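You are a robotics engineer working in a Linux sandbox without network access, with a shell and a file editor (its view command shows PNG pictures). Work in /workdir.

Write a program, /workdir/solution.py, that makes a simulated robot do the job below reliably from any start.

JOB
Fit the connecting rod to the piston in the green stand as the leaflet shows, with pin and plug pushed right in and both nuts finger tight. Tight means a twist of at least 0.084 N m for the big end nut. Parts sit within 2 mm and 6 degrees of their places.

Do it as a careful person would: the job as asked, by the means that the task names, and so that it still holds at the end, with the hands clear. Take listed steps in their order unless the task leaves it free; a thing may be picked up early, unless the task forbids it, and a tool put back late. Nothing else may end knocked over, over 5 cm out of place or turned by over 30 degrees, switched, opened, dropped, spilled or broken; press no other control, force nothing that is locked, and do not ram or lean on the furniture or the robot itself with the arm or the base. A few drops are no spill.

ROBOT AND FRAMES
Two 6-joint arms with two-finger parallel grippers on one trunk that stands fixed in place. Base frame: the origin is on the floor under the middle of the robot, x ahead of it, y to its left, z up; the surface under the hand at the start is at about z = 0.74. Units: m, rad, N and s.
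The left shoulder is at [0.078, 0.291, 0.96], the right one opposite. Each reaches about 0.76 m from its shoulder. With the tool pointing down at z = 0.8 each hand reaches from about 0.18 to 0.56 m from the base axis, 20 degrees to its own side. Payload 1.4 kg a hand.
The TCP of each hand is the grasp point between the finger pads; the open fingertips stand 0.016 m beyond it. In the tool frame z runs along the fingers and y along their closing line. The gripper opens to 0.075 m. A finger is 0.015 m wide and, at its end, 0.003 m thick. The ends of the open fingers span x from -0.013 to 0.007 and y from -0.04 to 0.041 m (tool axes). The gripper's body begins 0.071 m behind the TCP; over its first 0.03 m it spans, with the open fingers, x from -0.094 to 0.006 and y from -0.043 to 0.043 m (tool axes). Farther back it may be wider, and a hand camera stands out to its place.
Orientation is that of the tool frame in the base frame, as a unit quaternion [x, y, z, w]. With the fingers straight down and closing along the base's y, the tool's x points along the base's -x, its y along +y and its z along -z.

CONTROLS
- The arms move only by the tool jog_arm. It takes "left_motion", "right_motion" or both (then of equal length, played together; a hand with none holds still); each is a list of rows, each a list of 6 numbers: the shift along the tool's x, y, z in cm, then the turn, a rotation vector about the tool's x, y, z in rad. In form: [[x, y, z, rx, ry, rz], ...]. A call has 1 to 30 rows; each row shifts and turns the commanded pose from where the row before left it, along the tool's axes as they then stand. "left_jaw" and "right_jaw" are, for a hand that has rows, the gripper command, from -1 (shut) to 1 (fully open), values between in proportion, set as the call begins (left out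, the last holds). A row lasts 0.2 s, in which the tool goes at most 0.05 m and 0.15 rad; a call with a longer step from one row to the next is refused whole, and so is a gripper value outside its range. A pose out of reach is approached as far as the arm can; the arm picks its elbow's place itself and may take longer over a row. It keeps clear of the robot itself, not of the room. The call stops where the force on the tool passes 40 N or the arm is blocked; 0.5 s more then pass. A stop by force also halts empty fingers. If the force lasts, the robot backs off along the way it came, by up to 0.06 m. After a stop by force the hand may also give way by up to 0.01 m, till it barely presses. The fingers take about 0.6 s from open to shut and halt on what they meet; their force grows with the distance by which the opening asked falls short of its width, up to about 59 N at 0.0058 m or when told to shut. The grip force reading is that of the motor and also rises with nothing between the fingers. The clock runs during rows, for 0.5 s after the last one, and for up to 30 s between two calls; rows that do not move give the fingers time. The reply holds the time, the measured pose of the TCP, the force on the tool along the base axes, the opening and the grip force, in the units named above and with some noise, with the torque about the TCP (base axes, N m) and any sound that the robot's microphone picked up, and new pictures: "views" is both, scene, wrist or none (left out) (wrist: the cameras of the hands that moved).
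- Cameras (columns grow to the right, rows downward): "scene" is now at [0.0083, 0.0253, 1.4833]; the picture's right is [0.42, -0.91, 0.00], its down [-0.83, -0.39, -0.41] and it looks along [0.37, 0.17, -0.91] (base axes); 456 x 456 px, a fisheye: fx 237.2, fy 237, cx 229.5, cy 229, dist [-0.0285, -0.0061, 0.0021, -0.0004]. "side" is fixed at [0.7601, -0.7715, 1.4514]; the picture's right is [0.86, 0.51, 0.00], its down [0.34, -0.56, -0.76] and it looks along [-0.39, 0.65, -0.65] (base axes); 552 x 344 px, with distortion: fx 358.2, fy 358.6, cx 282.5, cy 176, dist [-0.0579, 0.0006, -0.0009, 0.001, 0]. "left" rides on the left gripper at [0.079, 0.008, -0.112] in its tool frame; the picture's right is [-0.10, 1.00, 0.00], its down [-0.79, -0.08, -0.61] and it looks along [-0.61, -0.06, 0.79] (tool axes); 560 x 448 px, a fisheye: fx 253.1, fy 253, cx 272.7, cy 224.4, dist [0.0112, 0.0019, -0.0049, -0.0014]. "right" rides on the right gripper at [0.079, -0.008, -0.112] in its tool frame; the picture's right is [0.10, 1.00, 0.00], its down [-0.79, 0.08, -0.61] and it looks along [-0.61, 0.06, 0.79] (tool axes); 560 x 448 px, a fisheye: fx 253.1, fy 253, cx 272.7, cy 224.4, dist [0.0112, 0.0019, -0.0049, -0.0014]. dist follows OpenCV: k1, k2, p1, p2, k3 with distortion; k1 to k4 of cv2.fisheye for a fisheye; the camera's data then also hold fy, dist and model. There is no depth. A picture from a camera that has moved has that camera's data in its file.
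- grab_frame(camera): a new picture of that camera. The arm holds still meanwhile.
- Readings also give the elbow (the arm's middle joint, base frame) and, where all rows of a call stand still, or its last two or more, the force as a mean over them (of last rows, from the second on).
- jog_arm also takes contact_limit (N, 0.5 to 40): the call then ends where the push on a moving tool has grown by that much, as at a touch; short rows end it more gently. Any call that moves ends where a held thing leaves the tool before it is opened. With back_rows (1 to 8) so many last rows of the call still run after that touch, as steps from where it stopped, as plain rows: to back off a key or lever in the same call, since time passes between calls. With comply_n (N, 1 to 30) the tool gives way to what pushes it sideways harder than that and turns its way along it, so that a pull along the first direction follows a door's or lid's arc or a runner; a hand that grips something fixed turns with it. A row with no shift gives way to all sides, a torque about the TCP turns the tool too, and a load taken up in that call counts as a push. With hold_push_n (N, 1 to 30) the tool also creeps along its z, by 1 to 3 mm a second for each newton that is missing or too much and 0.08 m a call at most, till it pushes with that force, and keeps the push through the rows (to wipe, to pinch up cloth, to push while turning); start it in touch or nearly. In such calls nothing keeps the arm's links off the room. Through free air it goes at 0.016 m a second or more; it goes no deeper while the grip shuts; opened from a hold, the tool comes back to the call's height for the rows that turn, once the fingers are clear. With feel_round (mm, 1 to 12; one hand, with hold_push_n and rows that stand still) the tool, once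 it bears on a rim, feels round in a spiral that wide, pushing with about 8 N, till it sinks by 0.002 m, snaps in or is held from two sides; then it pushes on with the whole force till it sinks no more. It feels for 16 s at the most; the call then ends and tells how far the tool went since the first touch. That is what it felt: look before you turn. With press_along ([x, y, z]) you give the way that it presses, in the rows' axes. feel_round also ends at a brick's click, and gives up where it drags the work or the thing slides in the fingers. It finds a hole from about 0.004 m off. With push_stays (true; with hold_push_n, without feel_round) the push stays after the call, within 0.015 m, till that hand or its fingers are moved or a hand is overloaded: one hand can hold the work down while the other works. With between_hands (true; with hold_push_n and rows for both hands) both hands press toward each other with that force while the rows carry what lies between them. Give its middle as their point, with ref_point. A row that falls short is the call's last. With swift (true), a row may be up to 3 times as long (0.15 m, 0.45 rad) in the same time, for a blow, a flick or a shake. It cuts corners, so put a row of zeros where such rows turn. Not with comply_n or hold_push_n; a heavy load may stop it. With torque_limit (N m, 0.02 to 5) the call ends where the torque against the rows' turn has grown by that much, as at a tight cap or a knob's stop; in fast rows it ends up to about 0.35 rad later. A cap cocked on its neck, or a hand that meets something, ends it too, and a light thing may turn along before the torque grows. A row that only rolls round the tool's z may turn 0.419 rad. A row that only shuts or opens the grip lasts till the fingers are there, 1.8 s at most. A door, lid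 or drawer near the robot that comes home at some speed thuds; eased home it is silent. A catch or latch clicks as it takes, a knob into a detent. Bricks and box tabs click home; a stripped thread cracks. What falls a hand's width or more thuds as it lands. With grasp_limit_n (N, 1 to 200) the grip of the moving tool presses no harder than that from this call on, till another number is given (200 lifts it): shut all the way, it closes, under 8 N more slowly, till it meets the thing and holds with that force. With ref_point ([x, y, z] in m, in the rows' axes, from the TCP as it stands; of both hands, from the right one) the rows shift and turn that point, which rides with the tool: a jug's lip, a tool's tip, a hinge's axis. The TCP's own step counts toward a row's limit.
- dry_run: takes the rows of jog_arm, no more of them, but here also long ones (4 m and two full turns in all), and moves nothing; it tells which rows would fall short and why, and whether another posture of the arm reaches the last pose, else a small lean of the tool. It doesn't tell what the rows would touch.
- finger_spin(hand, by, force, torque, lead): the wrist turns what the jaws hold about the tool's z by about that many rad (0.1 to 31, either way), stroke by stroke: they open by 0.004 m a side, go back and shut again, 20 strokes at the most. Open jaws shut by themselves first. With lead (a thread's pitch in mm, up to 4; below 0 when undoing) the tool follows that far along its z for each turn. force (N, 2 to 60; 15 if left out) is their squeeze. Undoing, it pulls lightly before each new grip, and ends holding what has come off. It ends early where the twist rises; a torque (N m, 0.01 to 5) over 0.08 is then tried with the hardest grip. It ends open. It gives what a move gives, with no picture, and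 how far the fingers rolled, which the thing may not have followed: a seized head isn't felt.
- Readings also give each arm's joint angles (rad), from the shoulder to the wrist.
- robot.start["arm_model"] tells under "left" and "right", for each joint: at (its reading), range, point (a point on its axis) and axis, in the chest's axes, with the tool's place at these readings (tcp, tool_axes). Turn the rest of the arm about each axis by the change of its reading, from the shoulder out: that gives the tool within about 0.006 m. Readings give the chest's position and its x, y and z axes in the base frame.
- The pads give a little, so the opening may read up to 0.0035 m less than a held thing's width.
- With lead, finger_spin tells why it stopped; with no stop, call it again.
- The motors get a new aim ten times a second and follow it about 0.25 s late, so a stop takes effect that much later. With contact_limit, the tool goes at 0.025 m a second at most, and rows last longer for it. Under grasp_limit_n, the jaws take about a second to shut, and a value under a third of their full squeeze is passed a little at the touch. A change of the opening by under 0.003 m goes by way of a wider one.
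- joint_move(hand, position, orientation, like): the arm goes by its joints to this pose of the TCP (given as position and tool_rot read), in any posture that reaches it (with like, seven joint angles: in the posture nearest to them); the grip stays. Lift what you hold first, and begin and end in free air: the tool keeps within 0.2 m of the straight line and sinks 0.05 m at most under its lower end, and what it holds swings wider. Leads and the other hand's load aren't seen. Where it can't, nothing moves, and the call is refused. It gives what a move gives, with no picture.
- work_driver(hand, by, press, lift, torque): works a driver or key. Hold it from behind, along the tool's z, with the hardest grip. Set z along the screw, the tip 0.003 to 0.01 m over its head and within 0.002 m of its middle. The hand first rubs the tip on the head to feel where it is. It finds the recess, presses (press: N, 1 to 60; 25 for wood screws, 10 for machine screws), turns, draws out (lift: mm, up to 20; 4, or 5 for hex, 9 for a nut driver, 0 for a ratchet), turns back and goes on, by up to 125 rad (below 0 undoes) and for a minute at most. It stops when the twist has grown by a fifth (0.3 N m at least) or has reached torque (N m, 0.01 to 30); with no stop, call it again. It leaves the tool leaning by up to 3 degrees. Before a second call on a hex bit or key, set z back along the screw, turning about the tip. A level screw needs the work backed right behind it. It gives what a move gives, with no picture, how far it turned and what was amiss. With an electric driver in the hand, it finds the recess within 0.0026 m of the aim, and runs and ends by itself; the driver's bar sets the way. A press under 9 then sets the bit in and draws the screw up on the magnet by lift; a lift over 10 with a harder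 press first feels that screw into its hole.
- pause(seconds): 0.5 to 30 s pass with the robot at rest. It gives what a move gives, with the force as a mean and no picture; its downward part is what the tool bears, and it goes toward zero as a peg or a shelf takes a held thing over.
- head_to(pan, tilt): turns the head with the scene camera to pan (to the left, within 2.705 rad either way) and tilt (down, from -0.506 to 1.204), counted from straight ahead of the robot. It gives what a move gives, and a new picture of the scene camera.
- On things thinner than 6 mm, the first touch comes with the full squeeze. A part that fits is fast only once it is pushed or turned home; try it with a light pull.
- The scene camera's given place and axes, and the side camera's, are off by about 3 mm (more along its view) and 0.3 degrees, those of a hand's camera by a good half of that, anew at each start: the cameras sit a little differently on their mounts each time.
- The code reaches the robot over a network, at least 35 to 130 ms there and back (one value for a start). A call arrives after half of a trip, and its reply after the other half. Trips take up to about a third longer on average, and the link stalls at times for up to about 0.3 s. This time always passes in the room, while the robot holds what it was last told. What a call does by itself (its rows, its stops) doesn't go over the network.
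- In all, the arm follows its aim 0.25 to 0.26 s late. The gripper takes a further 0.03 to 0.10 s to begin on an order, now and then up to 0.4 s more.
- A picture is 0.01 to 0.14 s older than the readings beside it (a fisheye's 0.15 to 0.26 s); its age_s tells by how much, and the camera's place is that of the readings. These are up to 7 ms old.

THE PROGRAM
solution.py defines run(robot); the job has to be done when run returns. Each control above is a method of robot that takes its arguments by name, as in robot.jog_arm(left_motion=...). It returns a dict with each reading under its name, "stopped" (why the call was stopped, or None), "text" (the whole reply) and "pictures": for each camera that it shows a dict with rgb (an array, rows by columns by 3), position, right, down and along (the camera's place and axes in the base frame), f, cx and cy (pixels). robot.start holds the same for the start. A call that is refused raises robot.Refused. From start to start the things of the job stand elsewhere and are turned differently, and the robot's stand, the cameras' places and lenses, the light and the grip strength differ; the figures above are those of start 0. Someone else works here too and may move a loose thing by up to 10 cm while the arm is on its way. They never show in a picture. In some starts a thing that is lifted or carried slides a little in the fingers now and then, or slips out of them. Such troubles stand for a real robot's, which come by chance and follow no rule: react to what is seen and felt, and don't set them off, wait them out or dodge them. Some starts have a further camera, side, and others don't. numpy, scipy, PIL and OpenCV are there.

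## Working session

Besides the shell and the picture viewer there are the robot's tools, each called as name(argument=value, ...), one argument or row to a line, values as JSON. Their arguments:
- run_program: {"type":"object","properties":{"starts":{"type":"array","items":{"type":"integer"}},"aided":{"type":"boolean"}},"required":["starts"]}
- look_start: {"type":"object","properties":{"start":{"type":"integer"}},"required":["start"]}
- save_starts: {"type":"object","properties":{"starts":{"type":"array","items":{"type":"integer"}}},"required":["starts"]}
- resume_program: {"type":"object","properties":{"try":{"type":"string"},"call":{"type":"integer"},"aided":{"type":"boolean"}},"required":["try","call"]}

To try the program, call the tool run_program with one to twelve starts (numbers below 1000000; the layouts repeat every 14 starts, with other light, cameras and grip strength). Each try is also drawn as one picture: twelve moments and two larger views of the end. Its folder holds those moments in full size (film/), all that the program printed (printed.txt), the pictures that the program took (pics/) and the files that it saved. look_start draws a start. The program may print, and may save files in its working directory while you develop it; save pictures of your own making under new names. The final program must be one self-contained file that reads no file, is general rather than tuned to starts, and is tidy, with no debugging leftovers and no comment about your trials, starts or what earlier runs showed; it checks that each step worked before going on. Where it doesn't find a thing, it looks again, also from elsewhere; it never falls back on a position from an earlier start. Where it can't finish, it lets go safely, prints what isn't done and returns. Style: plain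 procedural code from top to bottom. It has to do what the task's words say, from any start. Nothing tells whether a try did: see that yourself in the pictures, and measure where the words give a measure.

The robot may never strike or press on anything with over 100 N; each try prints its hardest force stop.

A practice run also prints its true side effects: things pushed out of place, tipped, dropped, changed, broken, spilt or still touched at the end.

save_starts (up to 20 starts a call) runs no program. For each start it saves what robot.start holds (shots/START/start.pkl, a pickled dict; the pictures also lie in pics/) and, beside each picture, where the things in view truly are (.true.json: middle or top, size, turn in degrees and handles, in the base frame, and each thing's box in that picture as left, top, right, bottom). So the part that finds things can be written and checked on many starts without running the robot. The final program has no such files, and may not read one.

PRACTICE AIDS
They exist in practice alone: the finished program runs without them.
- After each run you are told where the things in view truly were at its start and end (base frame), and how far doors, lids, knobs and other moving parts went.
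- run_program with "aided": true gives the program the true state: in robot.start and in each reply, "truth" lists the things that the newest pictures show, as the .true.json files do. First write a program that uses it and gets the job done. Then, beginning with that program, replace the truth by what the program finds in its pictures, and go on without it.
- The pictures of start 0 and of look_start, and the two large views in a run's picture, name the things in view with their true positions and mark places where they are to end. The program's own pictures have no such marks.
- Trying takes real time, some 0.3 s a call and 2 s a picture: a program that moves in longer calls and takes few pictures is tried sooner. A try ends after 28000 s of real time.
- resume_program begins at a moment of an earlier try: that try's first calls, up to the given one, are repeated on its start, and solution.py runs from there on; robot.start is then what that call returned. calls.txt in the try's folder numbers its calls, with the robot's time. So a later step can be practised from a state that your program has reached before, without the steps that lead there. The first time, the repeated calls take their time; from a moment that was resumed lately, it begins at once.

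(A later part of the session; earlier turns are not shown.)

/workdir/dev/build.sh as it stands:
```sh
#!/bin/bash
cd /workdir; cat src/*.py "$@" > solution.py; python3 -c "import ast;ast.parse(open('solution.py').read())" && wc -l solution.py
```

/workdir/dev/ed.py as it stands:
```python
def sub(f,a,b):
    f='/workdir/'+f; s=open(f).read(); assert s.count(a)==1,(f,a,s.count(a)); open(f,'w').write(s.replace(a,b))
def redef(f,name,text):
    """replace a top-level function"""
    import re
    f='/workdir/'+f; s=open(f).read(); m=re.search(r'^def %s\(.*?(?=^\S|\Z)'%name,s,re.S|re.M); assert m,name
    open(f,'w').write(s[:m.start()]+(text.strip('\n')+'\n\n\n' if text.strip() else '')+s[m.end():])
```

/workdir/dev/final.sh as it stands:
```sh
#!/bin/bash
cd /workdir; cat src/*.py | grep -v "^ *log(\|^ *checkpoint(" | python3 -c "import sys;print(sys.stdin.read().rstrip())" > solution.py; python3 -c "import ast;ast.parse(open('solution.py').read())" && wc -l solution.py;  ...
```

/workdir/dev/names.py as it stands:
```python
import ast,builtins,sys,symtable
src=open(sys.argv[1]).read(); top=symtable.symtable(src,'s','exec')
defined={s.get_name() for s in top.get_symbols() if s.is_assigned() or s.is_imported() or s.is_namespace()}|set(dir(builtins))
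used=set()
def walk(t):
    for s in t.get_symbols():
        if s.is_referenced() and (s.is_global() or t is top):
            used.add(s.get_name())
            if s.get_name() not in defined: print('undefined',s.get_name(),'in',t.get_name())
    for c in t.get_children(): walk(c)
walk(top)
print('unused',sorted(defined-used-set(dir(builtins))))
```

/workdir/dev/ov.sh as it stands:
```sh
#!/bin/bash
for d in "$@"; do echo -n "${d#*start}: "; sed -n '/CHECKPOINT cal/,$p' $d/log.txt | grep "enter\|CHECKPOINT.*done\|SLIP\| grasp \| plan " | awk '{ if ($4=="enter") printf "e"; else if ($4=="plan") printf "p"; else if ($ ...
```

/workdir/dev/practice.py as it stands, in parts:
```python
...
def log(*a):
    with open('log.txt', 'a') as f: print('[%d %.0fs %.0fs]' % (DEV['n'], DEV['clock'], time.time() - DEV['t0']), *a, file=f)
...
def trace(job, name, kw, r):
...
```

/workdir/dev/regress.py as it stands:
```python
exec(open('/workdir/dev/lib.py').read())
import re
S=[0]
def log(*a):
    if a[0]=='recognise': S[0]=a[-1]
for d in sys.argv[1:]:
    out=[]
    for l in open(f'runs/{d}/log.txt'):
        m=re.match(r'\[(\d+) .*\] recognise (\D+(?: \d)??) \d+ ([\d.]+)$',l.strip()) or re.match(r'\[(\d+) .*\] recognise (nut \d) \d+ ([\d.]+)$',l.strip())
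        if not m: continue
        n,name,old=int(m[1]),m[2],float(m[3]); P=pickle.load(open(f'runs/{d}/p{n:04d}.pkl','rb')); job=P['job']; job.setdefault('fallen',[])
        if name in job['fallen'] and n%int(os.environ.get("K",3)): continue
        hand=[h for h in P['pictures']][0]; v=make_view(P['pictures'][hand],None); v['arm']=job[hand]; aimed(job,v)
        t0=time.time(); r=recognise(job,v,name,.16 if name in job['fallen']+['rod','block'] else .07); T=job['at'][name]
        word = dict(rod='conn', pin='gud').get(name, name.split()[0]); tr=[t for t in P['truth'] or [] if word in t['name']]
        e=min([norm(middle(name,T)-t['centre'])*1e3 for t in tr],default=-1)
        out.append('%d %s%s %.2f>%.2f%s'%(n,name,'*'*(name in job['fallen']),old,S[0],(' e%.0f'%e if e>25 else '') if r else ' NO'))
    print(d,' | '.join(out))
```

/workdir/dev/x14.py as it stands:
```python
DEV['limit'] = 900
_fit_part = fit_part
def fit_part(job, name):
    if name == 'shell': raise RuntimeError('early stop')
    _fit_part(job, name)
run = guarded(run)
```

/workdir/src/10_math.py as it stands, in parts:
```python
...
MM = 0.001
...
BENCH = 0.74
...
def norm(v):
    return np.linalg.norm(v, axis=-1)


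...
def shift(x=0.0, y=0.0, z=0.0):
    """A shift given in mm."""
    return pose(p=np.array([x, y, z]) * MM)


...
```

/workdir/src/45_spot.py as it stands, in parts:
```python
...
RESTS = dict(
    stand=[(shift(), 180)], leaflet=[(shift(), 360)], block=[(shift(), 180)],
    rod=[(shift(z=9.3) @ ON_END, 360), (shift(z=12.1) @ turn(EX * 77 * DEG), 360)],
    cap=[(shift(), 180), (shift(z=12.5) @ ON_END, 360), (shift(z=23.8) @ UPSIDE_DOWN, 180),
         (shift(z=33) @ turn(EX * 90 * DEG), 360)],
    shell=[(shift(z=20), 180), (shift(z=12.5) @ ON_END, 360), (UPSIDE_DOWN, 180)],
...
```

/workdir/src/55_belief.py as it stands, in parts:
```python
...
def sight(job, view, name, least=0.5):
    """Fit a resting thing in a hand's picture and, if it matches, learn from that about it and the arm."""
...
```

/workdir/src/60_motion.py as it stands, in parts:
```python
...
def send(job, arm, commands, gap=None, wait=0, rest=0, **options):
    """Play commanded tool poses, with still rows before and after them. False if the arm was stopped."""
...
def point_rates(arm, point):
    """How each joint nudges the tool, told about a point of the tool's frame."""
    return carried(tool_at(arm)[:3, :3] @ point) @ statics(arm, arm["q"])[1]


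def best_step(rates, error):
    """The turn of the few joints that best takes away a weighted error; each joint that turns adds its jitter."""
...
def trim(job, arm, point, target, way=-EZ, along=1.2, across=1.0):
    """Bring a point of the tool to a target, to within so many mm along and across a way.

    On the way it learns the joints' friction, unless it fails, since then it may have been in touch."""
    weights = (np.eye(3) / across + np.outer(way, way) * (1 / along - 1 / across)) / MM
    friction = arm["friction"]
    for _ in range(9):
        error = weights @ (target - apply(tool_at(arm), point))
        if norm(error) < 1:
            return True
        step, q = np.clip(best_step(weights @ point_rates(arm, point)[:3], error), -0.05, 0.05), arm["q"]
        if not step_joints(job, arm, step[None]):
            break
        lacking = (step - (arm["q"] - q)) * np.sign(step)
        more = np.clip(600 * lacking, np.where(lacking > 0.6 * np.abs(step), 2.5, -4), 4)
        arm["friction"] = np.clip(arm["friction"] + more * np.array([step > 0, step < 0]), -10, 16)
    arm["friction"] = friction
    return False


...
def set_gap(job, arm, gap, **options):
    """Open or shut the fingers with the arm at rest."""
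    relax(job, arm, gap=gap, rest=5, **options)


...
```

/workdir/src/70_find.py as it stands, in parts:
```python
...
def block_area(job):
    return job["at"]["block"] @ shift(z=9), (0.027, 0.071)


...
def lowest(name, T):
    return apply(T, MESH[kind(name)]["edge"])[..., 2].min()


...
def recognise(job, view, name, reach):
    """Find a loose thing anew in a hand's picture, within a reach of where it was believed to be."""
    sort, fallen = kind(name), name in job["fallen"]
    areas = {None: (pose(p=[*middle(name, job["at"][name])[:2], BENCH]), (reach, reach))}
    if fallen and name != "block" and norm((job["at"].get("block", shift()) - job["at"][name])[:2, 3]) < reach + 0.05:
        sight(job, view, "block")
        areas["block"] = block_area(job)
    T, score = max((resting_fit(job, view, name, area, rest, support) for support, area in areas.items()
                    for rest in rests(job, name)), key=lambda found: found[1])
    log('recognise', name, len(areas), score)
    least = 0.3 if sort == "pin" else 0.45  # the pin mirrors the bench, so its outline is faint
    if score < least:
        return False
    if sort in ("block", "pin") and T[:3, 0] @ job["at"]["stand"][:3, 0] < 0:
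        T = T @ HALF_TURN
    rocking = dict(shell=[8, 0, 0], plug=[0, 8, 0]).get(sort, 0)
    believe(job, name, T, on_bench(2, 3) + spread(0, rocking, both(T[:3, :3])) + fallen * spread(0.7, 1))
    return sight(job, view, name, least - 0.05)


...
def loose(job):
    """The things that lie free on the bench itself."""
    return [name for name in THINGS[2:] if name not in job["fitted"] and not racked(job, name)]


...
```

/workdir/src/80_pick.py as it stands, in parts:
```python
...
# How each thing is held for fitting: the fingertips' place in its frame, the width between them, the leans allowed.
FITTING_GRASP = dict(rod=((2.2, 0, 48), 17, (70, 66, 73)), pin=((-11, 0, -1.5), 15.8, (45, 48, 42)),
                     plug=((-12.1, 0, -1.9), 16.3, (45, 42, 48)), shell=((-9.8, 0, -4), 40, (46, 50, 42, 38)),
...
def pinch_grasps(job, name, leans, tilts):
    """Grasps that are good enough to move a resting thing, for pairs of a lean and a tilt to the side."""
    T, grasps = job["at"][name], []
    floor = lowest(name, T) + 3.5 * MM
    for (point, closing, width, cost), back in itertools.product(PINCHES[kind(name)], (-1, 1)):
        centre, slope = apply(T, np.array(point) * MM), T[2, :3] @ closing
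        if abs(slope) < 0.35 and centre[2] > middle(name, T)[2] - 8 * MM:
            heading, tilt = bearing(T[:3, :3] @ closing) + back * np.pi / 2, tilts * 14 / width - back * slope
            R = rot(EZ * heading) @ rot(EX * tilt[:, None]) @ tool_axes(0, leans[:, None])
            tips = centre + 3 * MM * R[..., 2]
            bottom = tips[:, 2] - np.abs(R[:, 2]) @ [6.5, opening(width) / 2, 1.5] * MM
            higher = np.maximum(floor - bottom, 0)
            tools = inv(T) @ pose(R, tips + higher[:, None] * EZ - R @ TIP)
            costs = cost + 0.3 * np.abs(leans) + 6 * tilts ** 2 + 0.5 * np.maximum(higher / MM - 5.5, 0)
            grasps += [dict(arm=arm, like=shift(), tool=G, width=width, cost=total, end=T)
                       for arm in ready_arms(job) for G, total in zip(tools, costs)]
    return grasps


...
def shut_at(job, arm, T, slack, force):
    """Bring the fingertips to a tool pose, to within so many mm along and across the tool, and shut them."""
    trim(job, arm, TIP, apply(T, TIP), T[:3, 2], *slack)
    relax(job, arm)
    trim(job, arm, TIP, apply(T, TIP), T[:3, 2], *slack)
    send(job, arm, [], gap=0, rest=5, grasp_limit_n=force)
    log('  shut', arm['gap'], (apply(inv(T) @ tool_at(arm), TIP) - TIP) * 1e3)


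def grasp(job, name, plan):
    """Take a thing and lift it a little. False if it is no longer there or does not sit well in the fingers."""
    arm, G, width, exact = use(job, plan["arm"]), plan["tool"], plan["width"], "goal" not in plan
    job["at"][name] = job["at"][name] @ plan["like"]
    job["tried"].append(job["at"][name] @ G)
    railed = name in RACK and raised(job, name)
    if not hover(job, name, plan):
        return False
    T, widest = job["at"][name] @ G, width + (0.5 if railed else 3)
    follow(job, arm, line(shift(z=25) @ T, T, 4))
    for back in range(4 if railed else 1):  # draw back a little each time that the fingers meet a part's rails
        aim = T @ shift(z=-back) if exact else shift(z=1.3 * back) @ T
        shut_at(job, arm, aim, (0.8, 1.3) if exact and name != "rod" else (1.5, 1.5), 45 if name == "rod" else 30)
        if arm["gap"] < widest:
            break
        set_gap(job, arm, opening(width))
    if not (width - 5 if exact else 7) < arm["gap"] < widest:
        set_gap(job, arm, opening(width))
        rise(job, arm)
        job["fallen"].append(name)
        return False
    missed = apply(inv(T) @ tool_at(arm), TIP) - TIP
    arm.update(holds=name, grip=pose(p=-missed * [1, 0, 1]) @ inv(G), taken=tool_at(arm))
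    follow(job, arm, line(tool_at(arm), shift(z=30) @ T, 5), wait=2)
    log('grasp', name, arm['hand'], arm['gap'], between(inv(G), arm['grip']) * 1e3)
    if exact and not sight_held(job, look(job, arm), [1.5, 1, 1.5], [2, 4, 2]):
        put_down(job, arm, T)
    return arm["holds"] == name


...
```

```bash
cd /workdir; cat > /tmp/e.py <<'EOF'
exec(open('dev/ed.py').read())
sub('src/80_pick.py', '''    send(job, arm, [], gap=0, rest=5, grasp_limit_n=force)
''', '''    set_gap(job, arm, 0, grasp_limit_n=force)
''')
sub('src/80_pick.py', '''    for back in range(4 if railed else 1):  # draw back a little each time that the fingers meet a part's rails
        aim = T @ shift(z=-back) if exact else shift(z=1.3 * back) @ T
''', '''    for back in range(5 if railed else 1):  # go right up to a part's rails, and draw back while the fingers meet them
        aim = T @ shift(z=0.7 * railed - 0.8 * back) if exact else shift(z=1.3 * back) @ T
''')
sub('src/80_pick.py', 'pin=((-11, 0, -1.5), 15.8', 'pin=((-11.5, 0, -1), 15.8')
sub('src/80_pick.py', '''    floor = lowest(name, T) + 3.5 * MM
''', '''    floor = lowest(name, T) + 3.5 * MM
    end = T @ RESTS[name][0][0] if name == "plug" and abs(T[2, 0]) < 0.1 else T  # it is to be laid down nose first
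''')
sub('src/80_pick.py', 'cost=total, end=T)', 'cost=total, end=end)')
sub('src/70_find.py', 'plug=[0, 8, 0]).get', 'plug=[0, 8 if T[2, 3] > BENCH + 0.013 else 1.5, 0]).get')
sub('src/70_find.py', '''    if fallen and name != "block" and norm((job["at"].get("block", shift()) - job["at"][name])[:2, 3]) < reach + 0.05:
        sight(job, view, "block")
        areas["block"] = block_area(job)
''', '''    near = [other for other in ("block", "cap") if fallen and other != name and other in loose(job)
            and norm((job["at"].get(other, shift()) - job["at"][name])[:2, 3]) < reach + 0.05]
    for other in near:  # a fallen thing may have knocked them aside
        sight(job, view, other)
    if "block" in near:
        areas["block"] = block_area(job)
''')
sub('src/60_motion.py', '''    friction = arm["friction"]
''', '''    friction, gain, last = arm["friction"], 1.0, np.zeros(3)
''')
sub('src/60_motion.py', '''        step, q = np.clip(best_step(weights @ point_rates(arm, point)[:3], error), -0.05, 0.05), arm["q"]
''', '''        overshot = norm(error) > 2.5 and error @ last < -0.6 * last @ last
        gain, last = gain * (0.65 if overshot else 1), error
        step, q = np.clip(gain * best_step(weights @ point_rates(arm, point)[:3], error), -0.05, 0.05), arm["q"]
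''')
EOF
python3 /tmp/e.py; grep -n "def search" -A40 src/40_vision.py | head -60; (K=1 timeout 200 python3 dev/regress.py 057_start198 & K=1 timeout 200 python3 dev/regress.py 057_start192 057_start197 057_start191; wait)
```

```text
170:def search(view, solid, guess, covariance, masks):
171-    """Like fit, from several beginnings where the guess may be many pixels off."""
172-    middle = apply(guess, solid["edge"].mean((0, 1)))
173-    pixel = project(view, middle)
174-    rates = (project(view, middle + 1e-4 * np.eye(3)) - pixel).T / 1e-4 @ carried(middle - guess[:3, 3])[:3]
175-    doubt = np.sqrt(np.linalg.eigvalsh(rates @ covariance @ rates.T)[-1])
176-    masks = [m for m in masks if overlap(view, placed(solid, guess), m, 3 * doubt + 8)]
177-    samples = edge_samples(view, placed(solid, guess), masks)
178-    if doubt < 2.5 or not len(samples["point"]):
179-        return fit([view], solid, guess, covariance, masks, reaches=(5, 4, 3, 2.5, 2, 2))
180-    steps = likely_shifts(view, samples, int(min(3 * doubt, 60)))
181-    fits = [fit([view], solid, guess, covariance, masks, begin=swung(view, guess, pixel, step)) for step in steps]
182-    strayed = np.array([between(guess, f[0]) for f in fits])
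183-    unlikely = (strayed @ np.linalg.inv(covariance) * strayed).sum(1)
184-    return fits[np.argmax([f[2] for f in fits] - 0.004 * unlikely)]
185-
186-
187-def overlap(view, a, b, border):
188-    a, b = project(view, a["edge"][:, 0]), project(view, b["edge"][:, 0])
189-    return (a.min(0) < b.max(0) + border).all() and (b.min(0) < a.max(0) + border).all()
190-
191-
192-def edge_maps(view):
193-    """The cosine and sine of twice the direction of the picture's edges, scaled by how clear they are."""
194-    if not view["edges"]:
195-        image = cv2.GaussianBlur(view["image"], (0, 0), 0.8)
196-        dx, dy = (cv2.Sobel(image, cv2.CV_32F, *order) / 8 for order in ((1, 0), (0, 1)))
197-        xx, xy, yy = (dx * dx).sum(2), (dx * dy).sum(2), (dy * dy).sum(2)
198-        floor = 3 * (1 + view["grain"]) ** 2
199-        view["edges"] = [cv2.GaussianBlur(np.float32(x / (xx + yy + floor)), (0, 0), 1.0) for x in (xx - yy, 2 * xy)]
200-    return view["edges"]
201-
202-
203-def gathered(shade, pixels, weights, reach):
204-    """For each shift up to the reach, what the weighted pixels gather from a one-channel image."""
205-    spots = np.round(pixels).astype(int)
206-    low = spots.min(0)
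207-    stamp = np.zeros(np.ptp(spots, axis=0)[::-1] + 1, np.float32)
208-    np.add.at(stamp, tuple((spots - low).T[::-1]), weights)
209-    size = np.array(stamp.shape[::-1]) + 2 * reach
210-    patch = cv2.warpAffine(shade, np.c_[np.eye(2), reach - low], tuple(map(int, size)), flags=cv2.INTER_NEAREST)
057_start198 56 rod 0.95>0.95 | 74 rod 0.96>0.96 | 107 block 0.99>0.99 | 157 block 0.97>0.97 | 172 block 0.99>0.99 | 174 block 1.01>1.01 | 177 plug* 0.42>0.42 NO | 183 plug* 0.18>0.20 NO | 189 plug* 0.00>0.00 NO | 195 plug* 0.00>0.00 NO | 199 plug* 0.23>0.23 NO | 203 plug* 0.48>0.47 | 208 plug* 0.47>0.70 | 210 plug* 0.00>0.00 NO | 213 plug* 0.00>0.00 NO | 215 plug* 0.00>0.58 | 218 plug* 0.00>0.00 NO | 220 plug* 0.00>0.00 NO | 222 plug* 0.00>0.00 NO | 224 plug* 0.00>0.00 NO | 227 plug* 0.00>0.00 NO | 230 plug* 0.00>0.00 NO | 233 plug* 0.00>0.00 NO | 235 plug* 0.00>0.00 NO | 237 plug* 0.00>0.00 NO | 239 plug* 0.00>0.00 NO | 241 plug* 0.00>0.00 NO | 243 plug* 0.00>0.00 NO | 247 block 1.00>1.00 | 249 block 0.94>0.94 | 251 plug* 0.00>0.00 NO | 257 plug* 0.20>0.22 NO | 263 plug* 0.00>0.00 NO | 269 plug* 0.00>0.00 NO | 271 plug* 0.00>0.00 NO | 275 plug* 0.46>0.44 NO | 277 plug* 0.54>0.79 | 301 plug* 0.74>0.74 | 303 plug* 0.70>0.70 | 362 plug* 0.77>0.77 | 367 plug* 0.78>0.80 | 385 plug* 0.83>0.83 | 387 plug* 0.74>0.72 | 450 shell 1.05>1.05 | 469 shell 1.06>1.06 | 511 cap 0.89>0.89 | 551 nut 1 0.90>0.90 | 722 nut 2 0.87>0.87
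057_start192 54 rod 0.96>0.96 | 94 block 0.99>0.99 | 153 block 1.00>1.00 | 168 block 1.00>1.00 | 185 plug* 0.80>0.80 | 187 plug* 0.83>0.83 | 249 plug* 0.68>0.68 | 252 plug* 0.80>0.80 | 304 plug* 0.80>0.80 | 306 plug* 0.40>0.40 NO | 311 plug* 0.77>0.77 | 313 plug* 0.77>0.77 | 336 plug* 0.72>0.72 | 339 plug* 0.79>0.79 | 402 shell 1.03>1.03 | 435 cap 0.99>0.99 | 454 cap 1.00>1.00 | 495 nut 1 0.97>0.97 | 736 nut 2 0.89>0.89
057_start197 55 rod 0.82>0.82 | 75 rod 0.95>0.95 | 114 block 0.92>0.92 | 163 block 0.99>0.99 | 216 shell 0.85>0.85 | 241 shell* 0.90>0.90 | 243 shell* 0.81>0.78 | 264 shell* 1.04>1.04 | 266 shell* 1.02>1.02 | 296 cap 0.96>0.96 | 326 nut 1 0.97>0.97 | 518 nut 2 0.92>0.92 | 546 nut 2 0.00>0.00 NO | 552 nut 2 0.96>0.96
057_start191 56 rod 0.87>0.87 | 76 rod 0.89>0.89 | 91 rod* 0.33>0.33 NO | 96 rod* 0.81>0.81 | 98 rod* 0.84>0.84 | 140 block 0.93>0.93 | 158 pin 0.45>0.45 | 233 block 0.94>0.94 | 286 shell 0.96>0.96 | 323 cap 0.97>0.97 | 354 nut 1 0.79>0.79 | 535 nut 2 0.73>0.73
```

```bash
cd /workdir; sed -i "s/= 900/= 750/" dev/x14.py; dev/build.sh dev/practice.py dev/x14.py
```

```text
2230 solution.py
```

run_program(
  starts=[198,192,184,189,172],
  aided=true,
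)

```text
start 198: the program ran to its end; ended at 492 s after 274 calls; force stops 0; side effects: none; picture: runs/058_start198/film.png
truly, at the start (base frame, m): connecting rod middle [0.411, 0.254, 0.749], turned -76.0 degrees; gudgeon pin middle [0.365, -0.002, 0.758], turned -65.0 degrees; pin plug middle [0.385, -0.043, 0.758], turned -65.0 degrees; bearing shell middle [0.309, 0.02, 0.75], turned -62.0 degrees; rod cap middle [0.493, 0.14, 0.752], turned 133.0 degrees; big end nut middle [0.551, -0.01, 0.746], turned -55.0 degrees; big end nut middle [0.621, -0.073, 0.746], turned 149.0 degrees; engine piston middle [0.57, 0.1, 0.781], turned -90.0 degrees; pin block middle [0.386, -0.047, 0.747], turned -65.0 degrees
truly, at the end (base frame, m): connecting rod middle [0.57, 0.1, 0.852], turned 90.0 degrees; gudgeon pin middle [0.571, 0.1, 0.786], turned -90.0 degrees; pin plug middle [0.551, 0.1, 0.786], turned -90.0 degrees; bearing shell middle [0.309, 0.02, 0.75], turned -62.0 degrees; rod cap middle [0.493, 0.14, 0.752], turned 133.0 degrees; big end nut middle [0.551, -0.01, 0.746], turned -55.0 degrees; big end nut middle [0.621, -0.073, 0.746], turned 149.0 degrees; engine piston middle [0.57, 0.1, 0.781], turned -90.0 degrees; pin block middle [0.386, -0.047, 0.747], turned -65.0 degrees; leaflet middle [0.791, -0.142, 0.873], turned -91.0 degrees

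start 192: the program ran to its end; ended at 371 s after 209 calls; force stops 0; side effects: none; picture: runs/058_start192/film.png
truly, at the start (base frame, m): connecting rod middle [0.459, 0.091, 0.749], turned -107.0 degrees; gudgeon pin middle [0.407, -0.115, 0.758], turned -79.0 degrees; pin plug middle [0.418, -0.159, 0.758], turned -79.0 degrees; bearing shell middle [0.539, -0.11, 0.75], turned -47.0 degrees; rod cap middle [0.54, 0.319, 0.752], turned -155.0 degrees; big end nut middle [0.62, -0.187, 0.746], turned 132.0 degrees; big end nut middle [0.556, -0.237, 0.746], turned -108.0 degrees; pin block middle [0.417, -0.163, 0.747], turned -79.0 degrees; engine piston middle [0.62, -0.05, 0.781], turned -90.0 degrees
truly, at the end (base frame, m): connecting rod middle [0.62, -0.05, 0.852], turned 90.0 degrees; gudgeon pin middle [0.621, -0.05, 0.786], turned -90.0 degrees; pin plug middle [0.601, -0.05, 0.786], turned -91.0 degrees; bearing shell middle [0.539, -0.11, 0.75], turned -47.0 degrees; rod cap middle [0.54, 0.319, 0.752], turned -155.0 degrees; big end nut middle [0.62, -0.187, 0.746], turned 132.0 degrees; big end nut middle [0.556, -0.237, 0.746], turned -108.0 degrees; engine piston middle [0.621, -0.05, 0.781], turned -90.0 degrees; pin block middle [0.418, -0.163, 0.747], turned -79.0 degrees; leaflet middle [0.814, -0.388, 0.873], turned -77.0 degrees

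start 184: the program ran to its end; ended at 400 s after 213 calls; force stops 0; side effects: none; picture: runs/058_start184/film.png
truly, at the start (base frame, m): connecting rod middle [0.411, 0.254, 0.749], turned -76.0 degrees; gudgeon pin middle [0.365, -0.002, 0.758], turned -65.0 degrees; pin plug middle [0.385, -0.043, 0.758], turned -65.0 degrees; bearing shell middle [0.309, 0.02, 0.75], turned -62.0 degrees; rod cap middle [0.493, 0.14, 0.752], turned 133.0 degrees; big end nut middle [0.551, -0.01, 0.746], turned -55.0 degrees; big end nut middle [0.621, -0.073, 0.746], turned 149.0 degrees; pin block middle [0.386, -0.047, 0.747], turned -65.0 degrees; engine piston middle [0.57, 0.1, 0.781], turned -90.0 degrees
truly, at the end (base frame, m): connecting rod middle [0.57, 0.1, 0.852], turned 90.0 degrees; gudgeon pin middle [0.571, 0.1, 0.786], turned -90.0 degrees; pin plug middle [0.552, 0.1, 0.786], turned -90.0 degrees; bearing shell middle [0.309, 0.02, 0.75], turned -62.0 degrees; rod cap middle [0.493, 0.14, 0.752], turned 133.0 degrees; big end nut middle [0.551, -0.01, 0.746], turned -55.0 degrees; big end nut middle [0.621, -0.073, 0.746], turned 149.0 degrees; engine piston middle [0.571, 0.1, 0.781], turned -90.0 degrees; pin block middle [0.387, -0.049, 0.747], turned -65.0 degrees; leaflet middle [0.791, -0.142, 0.873], turned -91.0 degrees

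start 189: the program ran to its end; ended at 408 s after 207 calls; force stops 0; side effects: none; picture: runs/058_start189/film.png
truly, at the start (base frame, m): connecting rod middle [0.487, 0.26, 0.749], turned -97.0 degrees; gudgeon pin middle [0.457, -0.018, 0.758], turned -60.0 degrees; pin plug middle [0.481, -0.056, 0.758], turned -60.0 degrees; bearing shell middle [0.523, 0.087, 0.75], turned 61.0 degrees; rod cap middle [0.437, 0.156, 0.752], turned -84.0 degrees; big end nut middle [0.608, 0.025, 0.746], turned 167.0 degrees; big end nut middle [0.669, -0.094, 0.746], turned 72.0 degrees; engine piston middle [0.62, 0.15, 0.781], turned -90.0 degrees; pin block middle [0.482, -0.061, 0.747], turned -60.0 degrees
truly, at the end (base frame, m): connecting rod middle [0.62, 0.15, 0.852], turned 90.0 degrees; gudgeon pin middle [0.621, 0.15, 0.786], turned -92.0 degrees; pin plug middle [0.601, 0.151, 0.786], turned -92.0 degrees; bearing shell middle [0.523, 0.087, 0.75], turned 61.0 degrees; rod cap middle [0.437, 0.156, 0.752], turned -84.0 degrees; big end nut middle [0.608, 0.025, 0.746], turned 167.0 degrees; big end nut middle [0.669, -0.094, 0.746], turned 72.0 degrees; engine piston middle [0.62, 0.15, 0.781], turned -92.0 degrees; pin block middle [0.483, -0.062, 0.747], turned -60.0 degrees; leaflet middle [0.835, -0.108, 0.873], turned -89.0 degrees

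start 172: the program ran to its end; ended at 333 s after 184 calls; force stops 0; side effects: none; picture: runs/058_start172/film.png
truly, at the start (base frame, m): connecting rod middle [0.368, 0.232, 0.749], turned -36.0 degrees; gudgeon pin middle [0.422, 0.086, 0.758], turned -33.0 degrees; pin plug middle [0.461, 0.062, 0.758], turned -33.0 degrees; bearing shell middle [0.482, 0.218, 0.75], turned 19.0 degrees; rod cap middle [0.573, 0.408, 0.752], turned -13.0 degrees; big end nut middle [0.719, 0.219, 0.746], turned 84.0 degrees; big end nut middle [0.683, 0.078, 0.746], turned -76.0 degrees; engine piston middle [0.545, 0.262, 0.781], turned -45.0 degrees; pin block middle [0.464, 0.059, 0.747], turned -33.0 degrees
truly, at the end (base frame, m): connecting rod middle [0.545, 0.262, 0.852], turned 136.0 degrees; gudgeon pin middle [0.545, 0.262, 0.786], turned -43.0 degrees; pin plug middle [0.532, 0.248, 0.786], turned -43.0 degrees; bearing shell middle [0.482, 0.218, 0.75], turned 19.0 degrees; rod cap middle [0.573, 0.408, 0.752], turned -13.0 degrees; big end nut middle [0.719, 0.219, 0.746], turned 84.0 degrees; big end nut middle [0.683, 0.078, 0.746], turned -76.0 degrees; engine piston middle [0.545, 0.262, 0.781], turned -42.0 degrees; pin block middle [0.464, 0.059, 0.747], turned -33.0 degrees
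```

```bash
cd /workdir; for d in runs/058_*; do echo == $d; awk '/CHECKPOINT cal/{p=1} /Traceback/{p=0} p' $d/log.txt | grep "shut\|plan\|copper\|SLIP\|NOTE\|done" | cut -c1-110 | head -30; done; dev/ov.sh runs/058_*
```

```text
== runs/058_start172
[58 126s 167s] plan rod left 0.8 None 0.8332154053697902
[65 139s 179s]   shut 18.3 [ 1.7  0.1 -0.7]
[88 178s 234s] CHECKPOINT roddone
[91 187s 244s] plan pin left 1.7 None 1.7085441645739792
[99 204s 262s]   shut 14.8 [-1.6  0.  -0.3]
[135 253s 338s] CHECKPOINT pindone
[138 263s 348s] plan plug left 1.1 None 1.1424110221393675
[150 283s 370s]   shut 14.200000000000001 [-0.4  0.5 -0.3]
[184 333s 445s]   copper 0.9210738
[184 333s 445s] CHECKPOINT plugdone
== runs/058_start184
[56 132s 164s] plan rod left 1.9 [-0.1 -1.   0.   0.3] []
[64 148s 178s]   shut 18.3 [0.2 0.3 0.7]
[73 166s 202s] plan rod left 0.5 None 0.47049898232807474
[81 183s 217s]   shut 18.5 [-0.4  0.2 -0.5]
[101 220s 277s] CHECKPOINT roddone
[106 238s 295s] plan pin right 1.0 None 1.015230252246119
[116 255s 312s]   shut 14.7 [-0.1  0.1  0.5]
[151 304s 380s] CHECKPOINT pindone
[153 310s 388s] plan plug right 0.5 None 0.5197911293685907
[164 329s 409s]   shut 14.5 [-1.3 -1.2  0.7]
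[213 399s 512s]   copper 0.90441954
[213 399s 512s] CHECKPOINT plugdone
== runs/058_start189
[55 126s 171s] plan rod left 2.2 [-0.4  0.9  0.2  0.4] []
[62 143s 186s]   shut 18.1 [-0.2 -0.2 -0.3]
[71 164s 210s] plan rod left 0.6 None 0.5604442584197116
[78 179s 223s]   shut 17.9 [ 0.7 -0.2 -0.1]
[104 221s 292s] CHECKPOINT roddone
[108 239s 311s] plan pin left 0.8 None 0.8450854834352663
[121 268s 341s]   shut 14.6 [ 0.2  0.1 -0.1]
[151 313s 406s] CHECKPOINT pindone
[154 324s 420s] plan plug left 1.0 None 0.9720114040592757
[168 352s 449s]   shut 14.399999999999999 [-0.5 -0.4 -0.4]
[207 408s 526s]   copper 0.7691722
[207 408s 526s] CHECKPOINT plugdone
== runs/058_start192
[54 118s 158s] plan rod right 1.0 None 1.0227274546976277
[63 145s 182s]   shut 18.3 [ 1.9 -0.5  0.2]
[98 210s 278s] CHECKPOINT roddone
[100 217s 288s] plan pin right 0.7 None 0.6738820143880797
[109 233s 306s]   shut 14.7 [-0.4  0.2  0.4]
[146 280s 374s] CHECKPOINT pindone
[149 289s 384s] plan plug right 0.4 None 0.43745058966689415
[161 308s 404s]   shut 14.5 [-0.6 -0.3  0.1]
[209 371s 501s]   copper 0.9424733
[209 371s 501s] CHECKPOINT plugdone
== runs/058_start198
[56 137s 176s] plan rod left 1.9 [-0.1 -1.   0.   0.3] []
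[62 151s 188s]   shut 18.0 [-0.7  0.  -1. ]
[71 170s 209s] plan rod left 0.5 None 0.4804431648242646
[80 188s 226s]   shut 17.7 [0.9 0.  0.3]
[107 242s 307s] CHECKPOINT roddone
[111 258s 324s] plan pin right 1.6 None 1.6456324749672668
[120 274s 340s]   shut 15.0 [ 0.1 -0.2 -0.4]
[200 384s 511s] CHECKPOINT pindone
[202 389s 519s] plan plug right 0.5 None 0.5220131388654341
[212 406s 538s]   shut 14.6 [-0.5 -0.6 -0.4]
[274 492s 660s]   copper 0.83980834
[274 492s 660s] CHECKPOINT plugdone
172: Gee rod(88) Ge pin(135) Gee plug(184) 
184: GGee rod(101) Ge pin(151) Gee plug(213) 
189: GGee rod(104) Ge pin(151) Gee plug(207) 
192: Geee rod(98) Ge pin(146) Gee plug(209) 
198: GGee rod(107) Geee pin(200) Gee plug(274) 
```

```bash
cd /workdir; cat > /tmp/q.py <<'EOF'
import glob, re, numpy as np
np.set_printoptions(precision=2, suppress=True)
for pat in ('runs/057_*', 'runs/048_*', 'runs/058_*'):
    out = []
    for d in sorted(glob.glob(pat)):
        T = {int(l.split()[0]): np.array(list(map(float, l.split()[4:7]))) for l in open(d + '/trace.txt')}
        name = None
        for l in open(d + '/log.txt'):
            w = l.split()
            if len(w) > 4 and w[3] == 'plan': name = w[4]
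            if len(w) > 4 and w[3] == 'shut' and name in ('pin', 'plug'):
                n = int(w[0][1:])
                if n in T and n - 1 in T:
                    e = T[n] - T[n - 1]; out.append([np.hypot(*e[:2]), e[2], np.linalg.norm(e)])
                    if '058' in d: print(d, name, e)
    out = np.array(out); print(pat, len(out), out.mean(0), out.std(0))
EOF
python3 /tmp/q.py; for s in 172 189 198; do grep -B3 "shut" runs/058_start$s/log.txt | tail -3; done; awk '/grasp pin/{p=1} /pindone/{p=0} p' runs/058_start198/log.txt | grep -v "  fit" | cut -c1-100
```

```text
runs/057_* 35 [0.61 0.18 0.75] [0.5  0.55 0.64]
runs/048_* 30 [0.55 0.09 0.58] [0.44 0.15 0.43]
runs/058_start172 pin [1.2 0.2 0.5]
runs/058_start172 plug [-0.2  0.3 -0.1]
runs/058_start184 pin [ 0.3 -0.2  0. ]
runs/058_start184 plug [0.4 0.4 0.2]
runs/058_start189 pin [-0.7  0.4  0.5]
runs/058_start189 plug [ 0.  -0.6 -0.2]
runs/058_start192 pin [0.  0.1 0.1]
runs/058_start192 plug [0.2 0.6 0.5]
runs/058_start198 pin [ 0.  -0.1  0.1]
runs/058_start198 plug [0. 0. 0.]
runs/058_* 10 [0.47 0.16 0.53] [0.35 0.25 0.39]
[148 280s 368s]   trim True 4 [-0.   0.5  0.3]
[149 281s 369s]   trim True 0 [-0.1  0.2  0.6]
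[150 283s 370s]   shut 14.200000000000001 [-0.4  0.5 -0.3]
[160 343s 438s]   trim True 1 [-0.3 -0.2  0.6]
[167 351s 446s]   trim True 6 [ 0.  -0.   0.9]
[168 352s 449s]   shut 14.399999999999999 [-0.5 -0.4 -0.4]
[210 404s 535s]   trim True 2 [-0.6  0.7  0.5]
[211 405s 536s]   trim True 0 [ 0.3 -0.6  0.6]
[212 406s 538s]   shut 14.6 [-0.5 -0.6 -0.4]
[121 277s 343s] grasp pin right 15.0 [-0.1  0.  -0.3  0.   0.   0. ]
[122 277s 345s] CHECKPOINT pin
[127 285s 360s] near [-53.7  -0.1  -1.7] [-0.3  0.4  0.7] lag [ 0.  -5.8 -6.9 -2.5  2.1  3.4]
[136 295s 374s]   trim False 9 [-1.3 -0.4 -2.9]
[136 295s 374s] enter 0 0 [-51.5  -0.3  -2.9]
[137 297s 377s]   work 0.5 0 [-9.7  0.  -1.8]
[138 298s 381s]   work 1.5 0 [-9.7 -0.6 -1.6]
[139 300s 384s]   work 2.5 0 [-9.8 -0.9 -1.9]
[140 304s 390s]   work 2 1 [-9.9 -3.1 -5.1]
[146 310s 400s]   trim True 4 [ 0.1 -0.4 -1.2]
[155 320s 416s]   trim False 9 [-1.9 -0.1 -0.6]
[155 320s 416s] enter -2 0 [-50.1  -0.1  -2.6]
[156 322s 419s]   work 0.5 0 [-8.  -0.  -2.8]
[157 323s 422s]   work 1.5 0 [-8.  -0.5 -3.1]
[158 325s 426s]   work 2.5 0 [-8.  -1.  -2.8]
[159 329s 432s]   work 2 1 [-8.1 -3.6 -7.3]
[162 332s 439s]   trim True 1 [-0.6  0.1 -0. ]
[168 339s 450s]   trim True 6 [ 0.2 -0.7 -0.3]
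[176 347s 463s]   trim True 8 [-0.4 -0.2 -1.1]
[176 347s 463s] enter 2 0 [-46.1  -0.3   0.9]
[177 349s 465s]   work 0.5 0 [-0.6 -1.6 -1.5]
[178 350s 469s]   work 0.5 0 [-0.8 -2.2 -0.9]
[179 352s 471s]   work 1.5 0 [ 0.7 -1.   0.3]
[180 354s 474s]   work 1 0 [-12.   -1.   -0.4]
[181 355s 477s]   work 1 0 [-9.8 -0.2 -0.7]
[182 357s 480s]   work 1 0 [-6.2 -0.8 -0.2]
[183 359s 483s]   work 1 0 [-5.5 -0.6 -0.2]
[184 361s 487s]   work 2.5 0 [ 3.2 -2.   0.3]
[192 373s 499s]   trim True 3 [-0.   0.6  0.3]
[193 374s 500s]   trim True 1 [-1.1 -0.9 -0.5]
[196 377s 504s]   trim True 3 [ 0.   0.3 -0.4]
[198 379s 506s]   trim True 2 [-0.5  0.3  0.2]
[199 381s 508s]   work 0.5 0 [1.2 2.6 5. ]
```

```bash
cd /workdir; cp -r src old/src_059; dev/final.sh; cp solution.py old/final_059.py; diff old/final_049.py solution.py | grep "^>" | cut -c3- | head -170; grep -n "log(\|checkpoint\|traceback\|truth\|open(" solution.py
```

```text
2136 solution.py
unused ['run']
    friction, gain, last = arm["friction"], 1.0, np.zeros(3)
        overshot = norm(error) > 2.5 and error @ last < -0.6 * last @ last
        gain, last = gain * (0.65 if overshot else 1), error
        step, q = np.clip(gain * best_step(weights @ point_rates(arm, point)[:3], error), -0.05, 0.05), arm["q"]
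def block_area(job):
    return job["at"]["block"] @ shift(z=9), (0.027, 0.071)


    near = [other for other in ("block", "cap") if fallen and other != name and other in loose(job)
            and norm((job["at"].get(other, shift()) - job["at"][name])[:2, 3]) < reach + 0.05]
    for other in near:  # a fallen thing may have knocked them aside
        sight(job, view, other)
    if "block" in near:
        areas["block"] = block_area(job)
    rocking = dict(shell=[8, 0, 0], plug=[0, 8 if T[2, 3] > BENCH + 0.013 else 1.5, 0]).get(sort, 0)
def raised(job, name):
    return lowest(name, job["at"][name]) > BENCH + 0.005


    if name not in RACK or name in job["fitted"]:
        return False
    if name not in job["at"]:
        return True
    T = inv(job["at"].get("block", shift()) @ RACK[name]) @ job["at"][name]
    in_rails = norm(T[:2, 3] * [0.4, 1]) < 0.006 and T[0, 0] > 0.95
    return raised(job, name) and (in_rails or name not in job["fallen"])
def find_in_rails(job, name):
    """Find the pin or the plug on the block. Empty rails have much the same edges, so its shade is checked too."""
            if part == name or racked(job, part):
            shade = paint_maps(aimed(job, view), name, [], block_area(job))[0]
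            if shade[covered(view, [placed(MESH[name], job["at"][name])], 0)].mean() > 0.38:
                return view
    view = racked(job, name) and find_in_rails(job, name)
FITTING_GRASP = dict(rod=((2.2, 0, 48), 17, (70, 66, 73)), pin=((-11.5, 0, -1), 15.8, (45, 48, 42)),
            grasps += [dict(arm=arm, like=S, tool=G, width=width, cost=cost + 0.3 * abs(np.sin(3 * bearing(S[:3, 0]))),
                            stretched=q[:, 2].min() < 0.45) for S in likenesses(name)]
    return [plan for plan in grasps if not plan["stretched"]] or grasps
    end = T @ RESTS[name][0][0] if name == "plug" and abs(T[2, 0]) < 0.1 else T  # it is to be laid down nose first
            higher = np.maximum(floor - bottom, 0)
            tools = inv(T) @ pose(R, tips + higher[:, None] * EZ - R @ TIP)
            costs = cost + 0.3 * np.abs(leans) + 6 * tilts ** 2 + 0.5 * np.maximum(higher / MM - 5.5, 0)
            grasps += [dict(arm=arm, like=shift(), tool=G, width=width, cost=total, end=end)
    support = ["bench", "block"] if raised(job, name) else ["bench"]
    awkward = name == "plug" and name in job["fallen"] and raised(job, name)  # its rails leave little of it to grip
    plan, cost = None, direct[0]["cost"] + 3 * awkward if direct else np.inf
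    if cost > 2:
        if shifting and wanted and cost > shifting[0]["cost"] + 1:
def shut_at(job, arm, T, slack, force):
    """Bring the fingertips to a tool pose, to within so many mm along and across the tool, and shut them."""
    trim(job, arm, TIP, apply(T, TIP), T[:3, 2], *slack)
    relax(job, arm)
    trim(job, arm, TIP, apply(T, TIP), T[:3, 2], *slack)
    set_gap(job, arm, 0, grasp_limit_n=force)


    railed = name in RACK and raised(job, name)
    T, widest = job["at"][name] @ G, width + (0.5 if railed else 3)
    for back in range(5 if railed else 1):  # go right up to a part's rails, and draw back while the fingers meet them
        aim = T @ shift(z=0.7 * railed - 0.8 * back) if exact else shift(z=1.3 * back) @ T
        shut_at(job, arm, aim, (0.8, 1.3) if exact and name != "rod" else (1.5, 1.5), 45 if name == "rod" else 30)
        if arm["gap"] < widest:
        set_gap(job, arm, opening(width))
    if not (width - 5 if exact else 7) < arm["gap"] < widest:
    missed = apply(inv(T) @ tool_at(arm), TIP) - TIP
def standoff(job, arm):
    """The tool pose that has the held part clear of the work and ready to go in."""
    return seat(job, arm["holds"]) @ STANDOFF[kind(arm["holds"])] @ inv(arm["grip"])


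    travel(job, arm, standoff(job, arm), exact=True)
def step_aside(job, arm, point, degrees):
    """Take the hand's camera to where it sees a point of the work from so many degrees beside the bore's line."""
    way = way_in(job, "pin")
    aside = rot(EZ * np.sign(bearing(point, arm["base"]) - bearing(way)) * degrees * DEG) @ way - 0.3 * EZ
    T, _ = viewpoint(job, arm, point, aside, 0.19, margin=0.015)
def inspect(job, arm, name):
    """Look for a part in the work, and from a second place if it does not show from the first."""
    T = seat(job, name)
    point = apply(seat(job, "pin"), EX * (FACE_X - 8) * MM) if name in RACK else middle(name, T)
    if name in RACK:
        step_aside(job, arm, point, 50)
    elif norm(between(tool_at(arm), T)[:3]) > 0.12:
        travel(job, use(job, arm), T @ shift(-40, 0, 15) @ grasp_pose(FITTING_GRASP[name][0], 60), gap=75)
    if in_work(job, arm, name):
        return True
    step_aside(job, arm, point, 25)
    return in_work(job, arm, name)


    """Draw the held thing clear of the work, and lay it down where it was picked up."""
    T = standoff(job, arm)
    if norm(between(tool_at(arm), T) * np.repeat([10, 2], 3)) < 1 and joints_for(arm, T)[1] > 0:
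        follow(job, arm, line(tool_at(arm), T, 5))
def bring(job, arm):
    """Put the held part into the work and let go. If it does not go in, lay it down again and return False."""
    if insert(job, arm):
        let_go(job, arm)
        return True
    put_back(job, arm)
    return False


    if holder(job, name):
        put_back(job, holder(job, name))
    if not at_stand(job, name):
        arm = pick(job, name)
        if not bring(job, arm):
            return False
    if not inspect(job, arm, name):
    plan = min(fitting_grasps(job, name), key=lambda plan: plan["arm"] is not arm, default=None)
    if plan and grasp(job, name, plan):
        bring(job, plan["arm"])
553:    r, g, b = np.moveaxis(np.log(cv2.GaussianBlur(view["image"], (0, 0), 0.6) + 6), -1, 0)
868:    warm = np.log((view["image"][..., 0] + 6) / (view["image"][..., 2] + 6))
1275:    cost = norm(sight_line - unit(direction)) + 1.5 * np.log(away / distance) + 0.1 * norm(q[:, 4:])
1891:    colours = np.log(lookup(view["image"], pixels) + 6)
```

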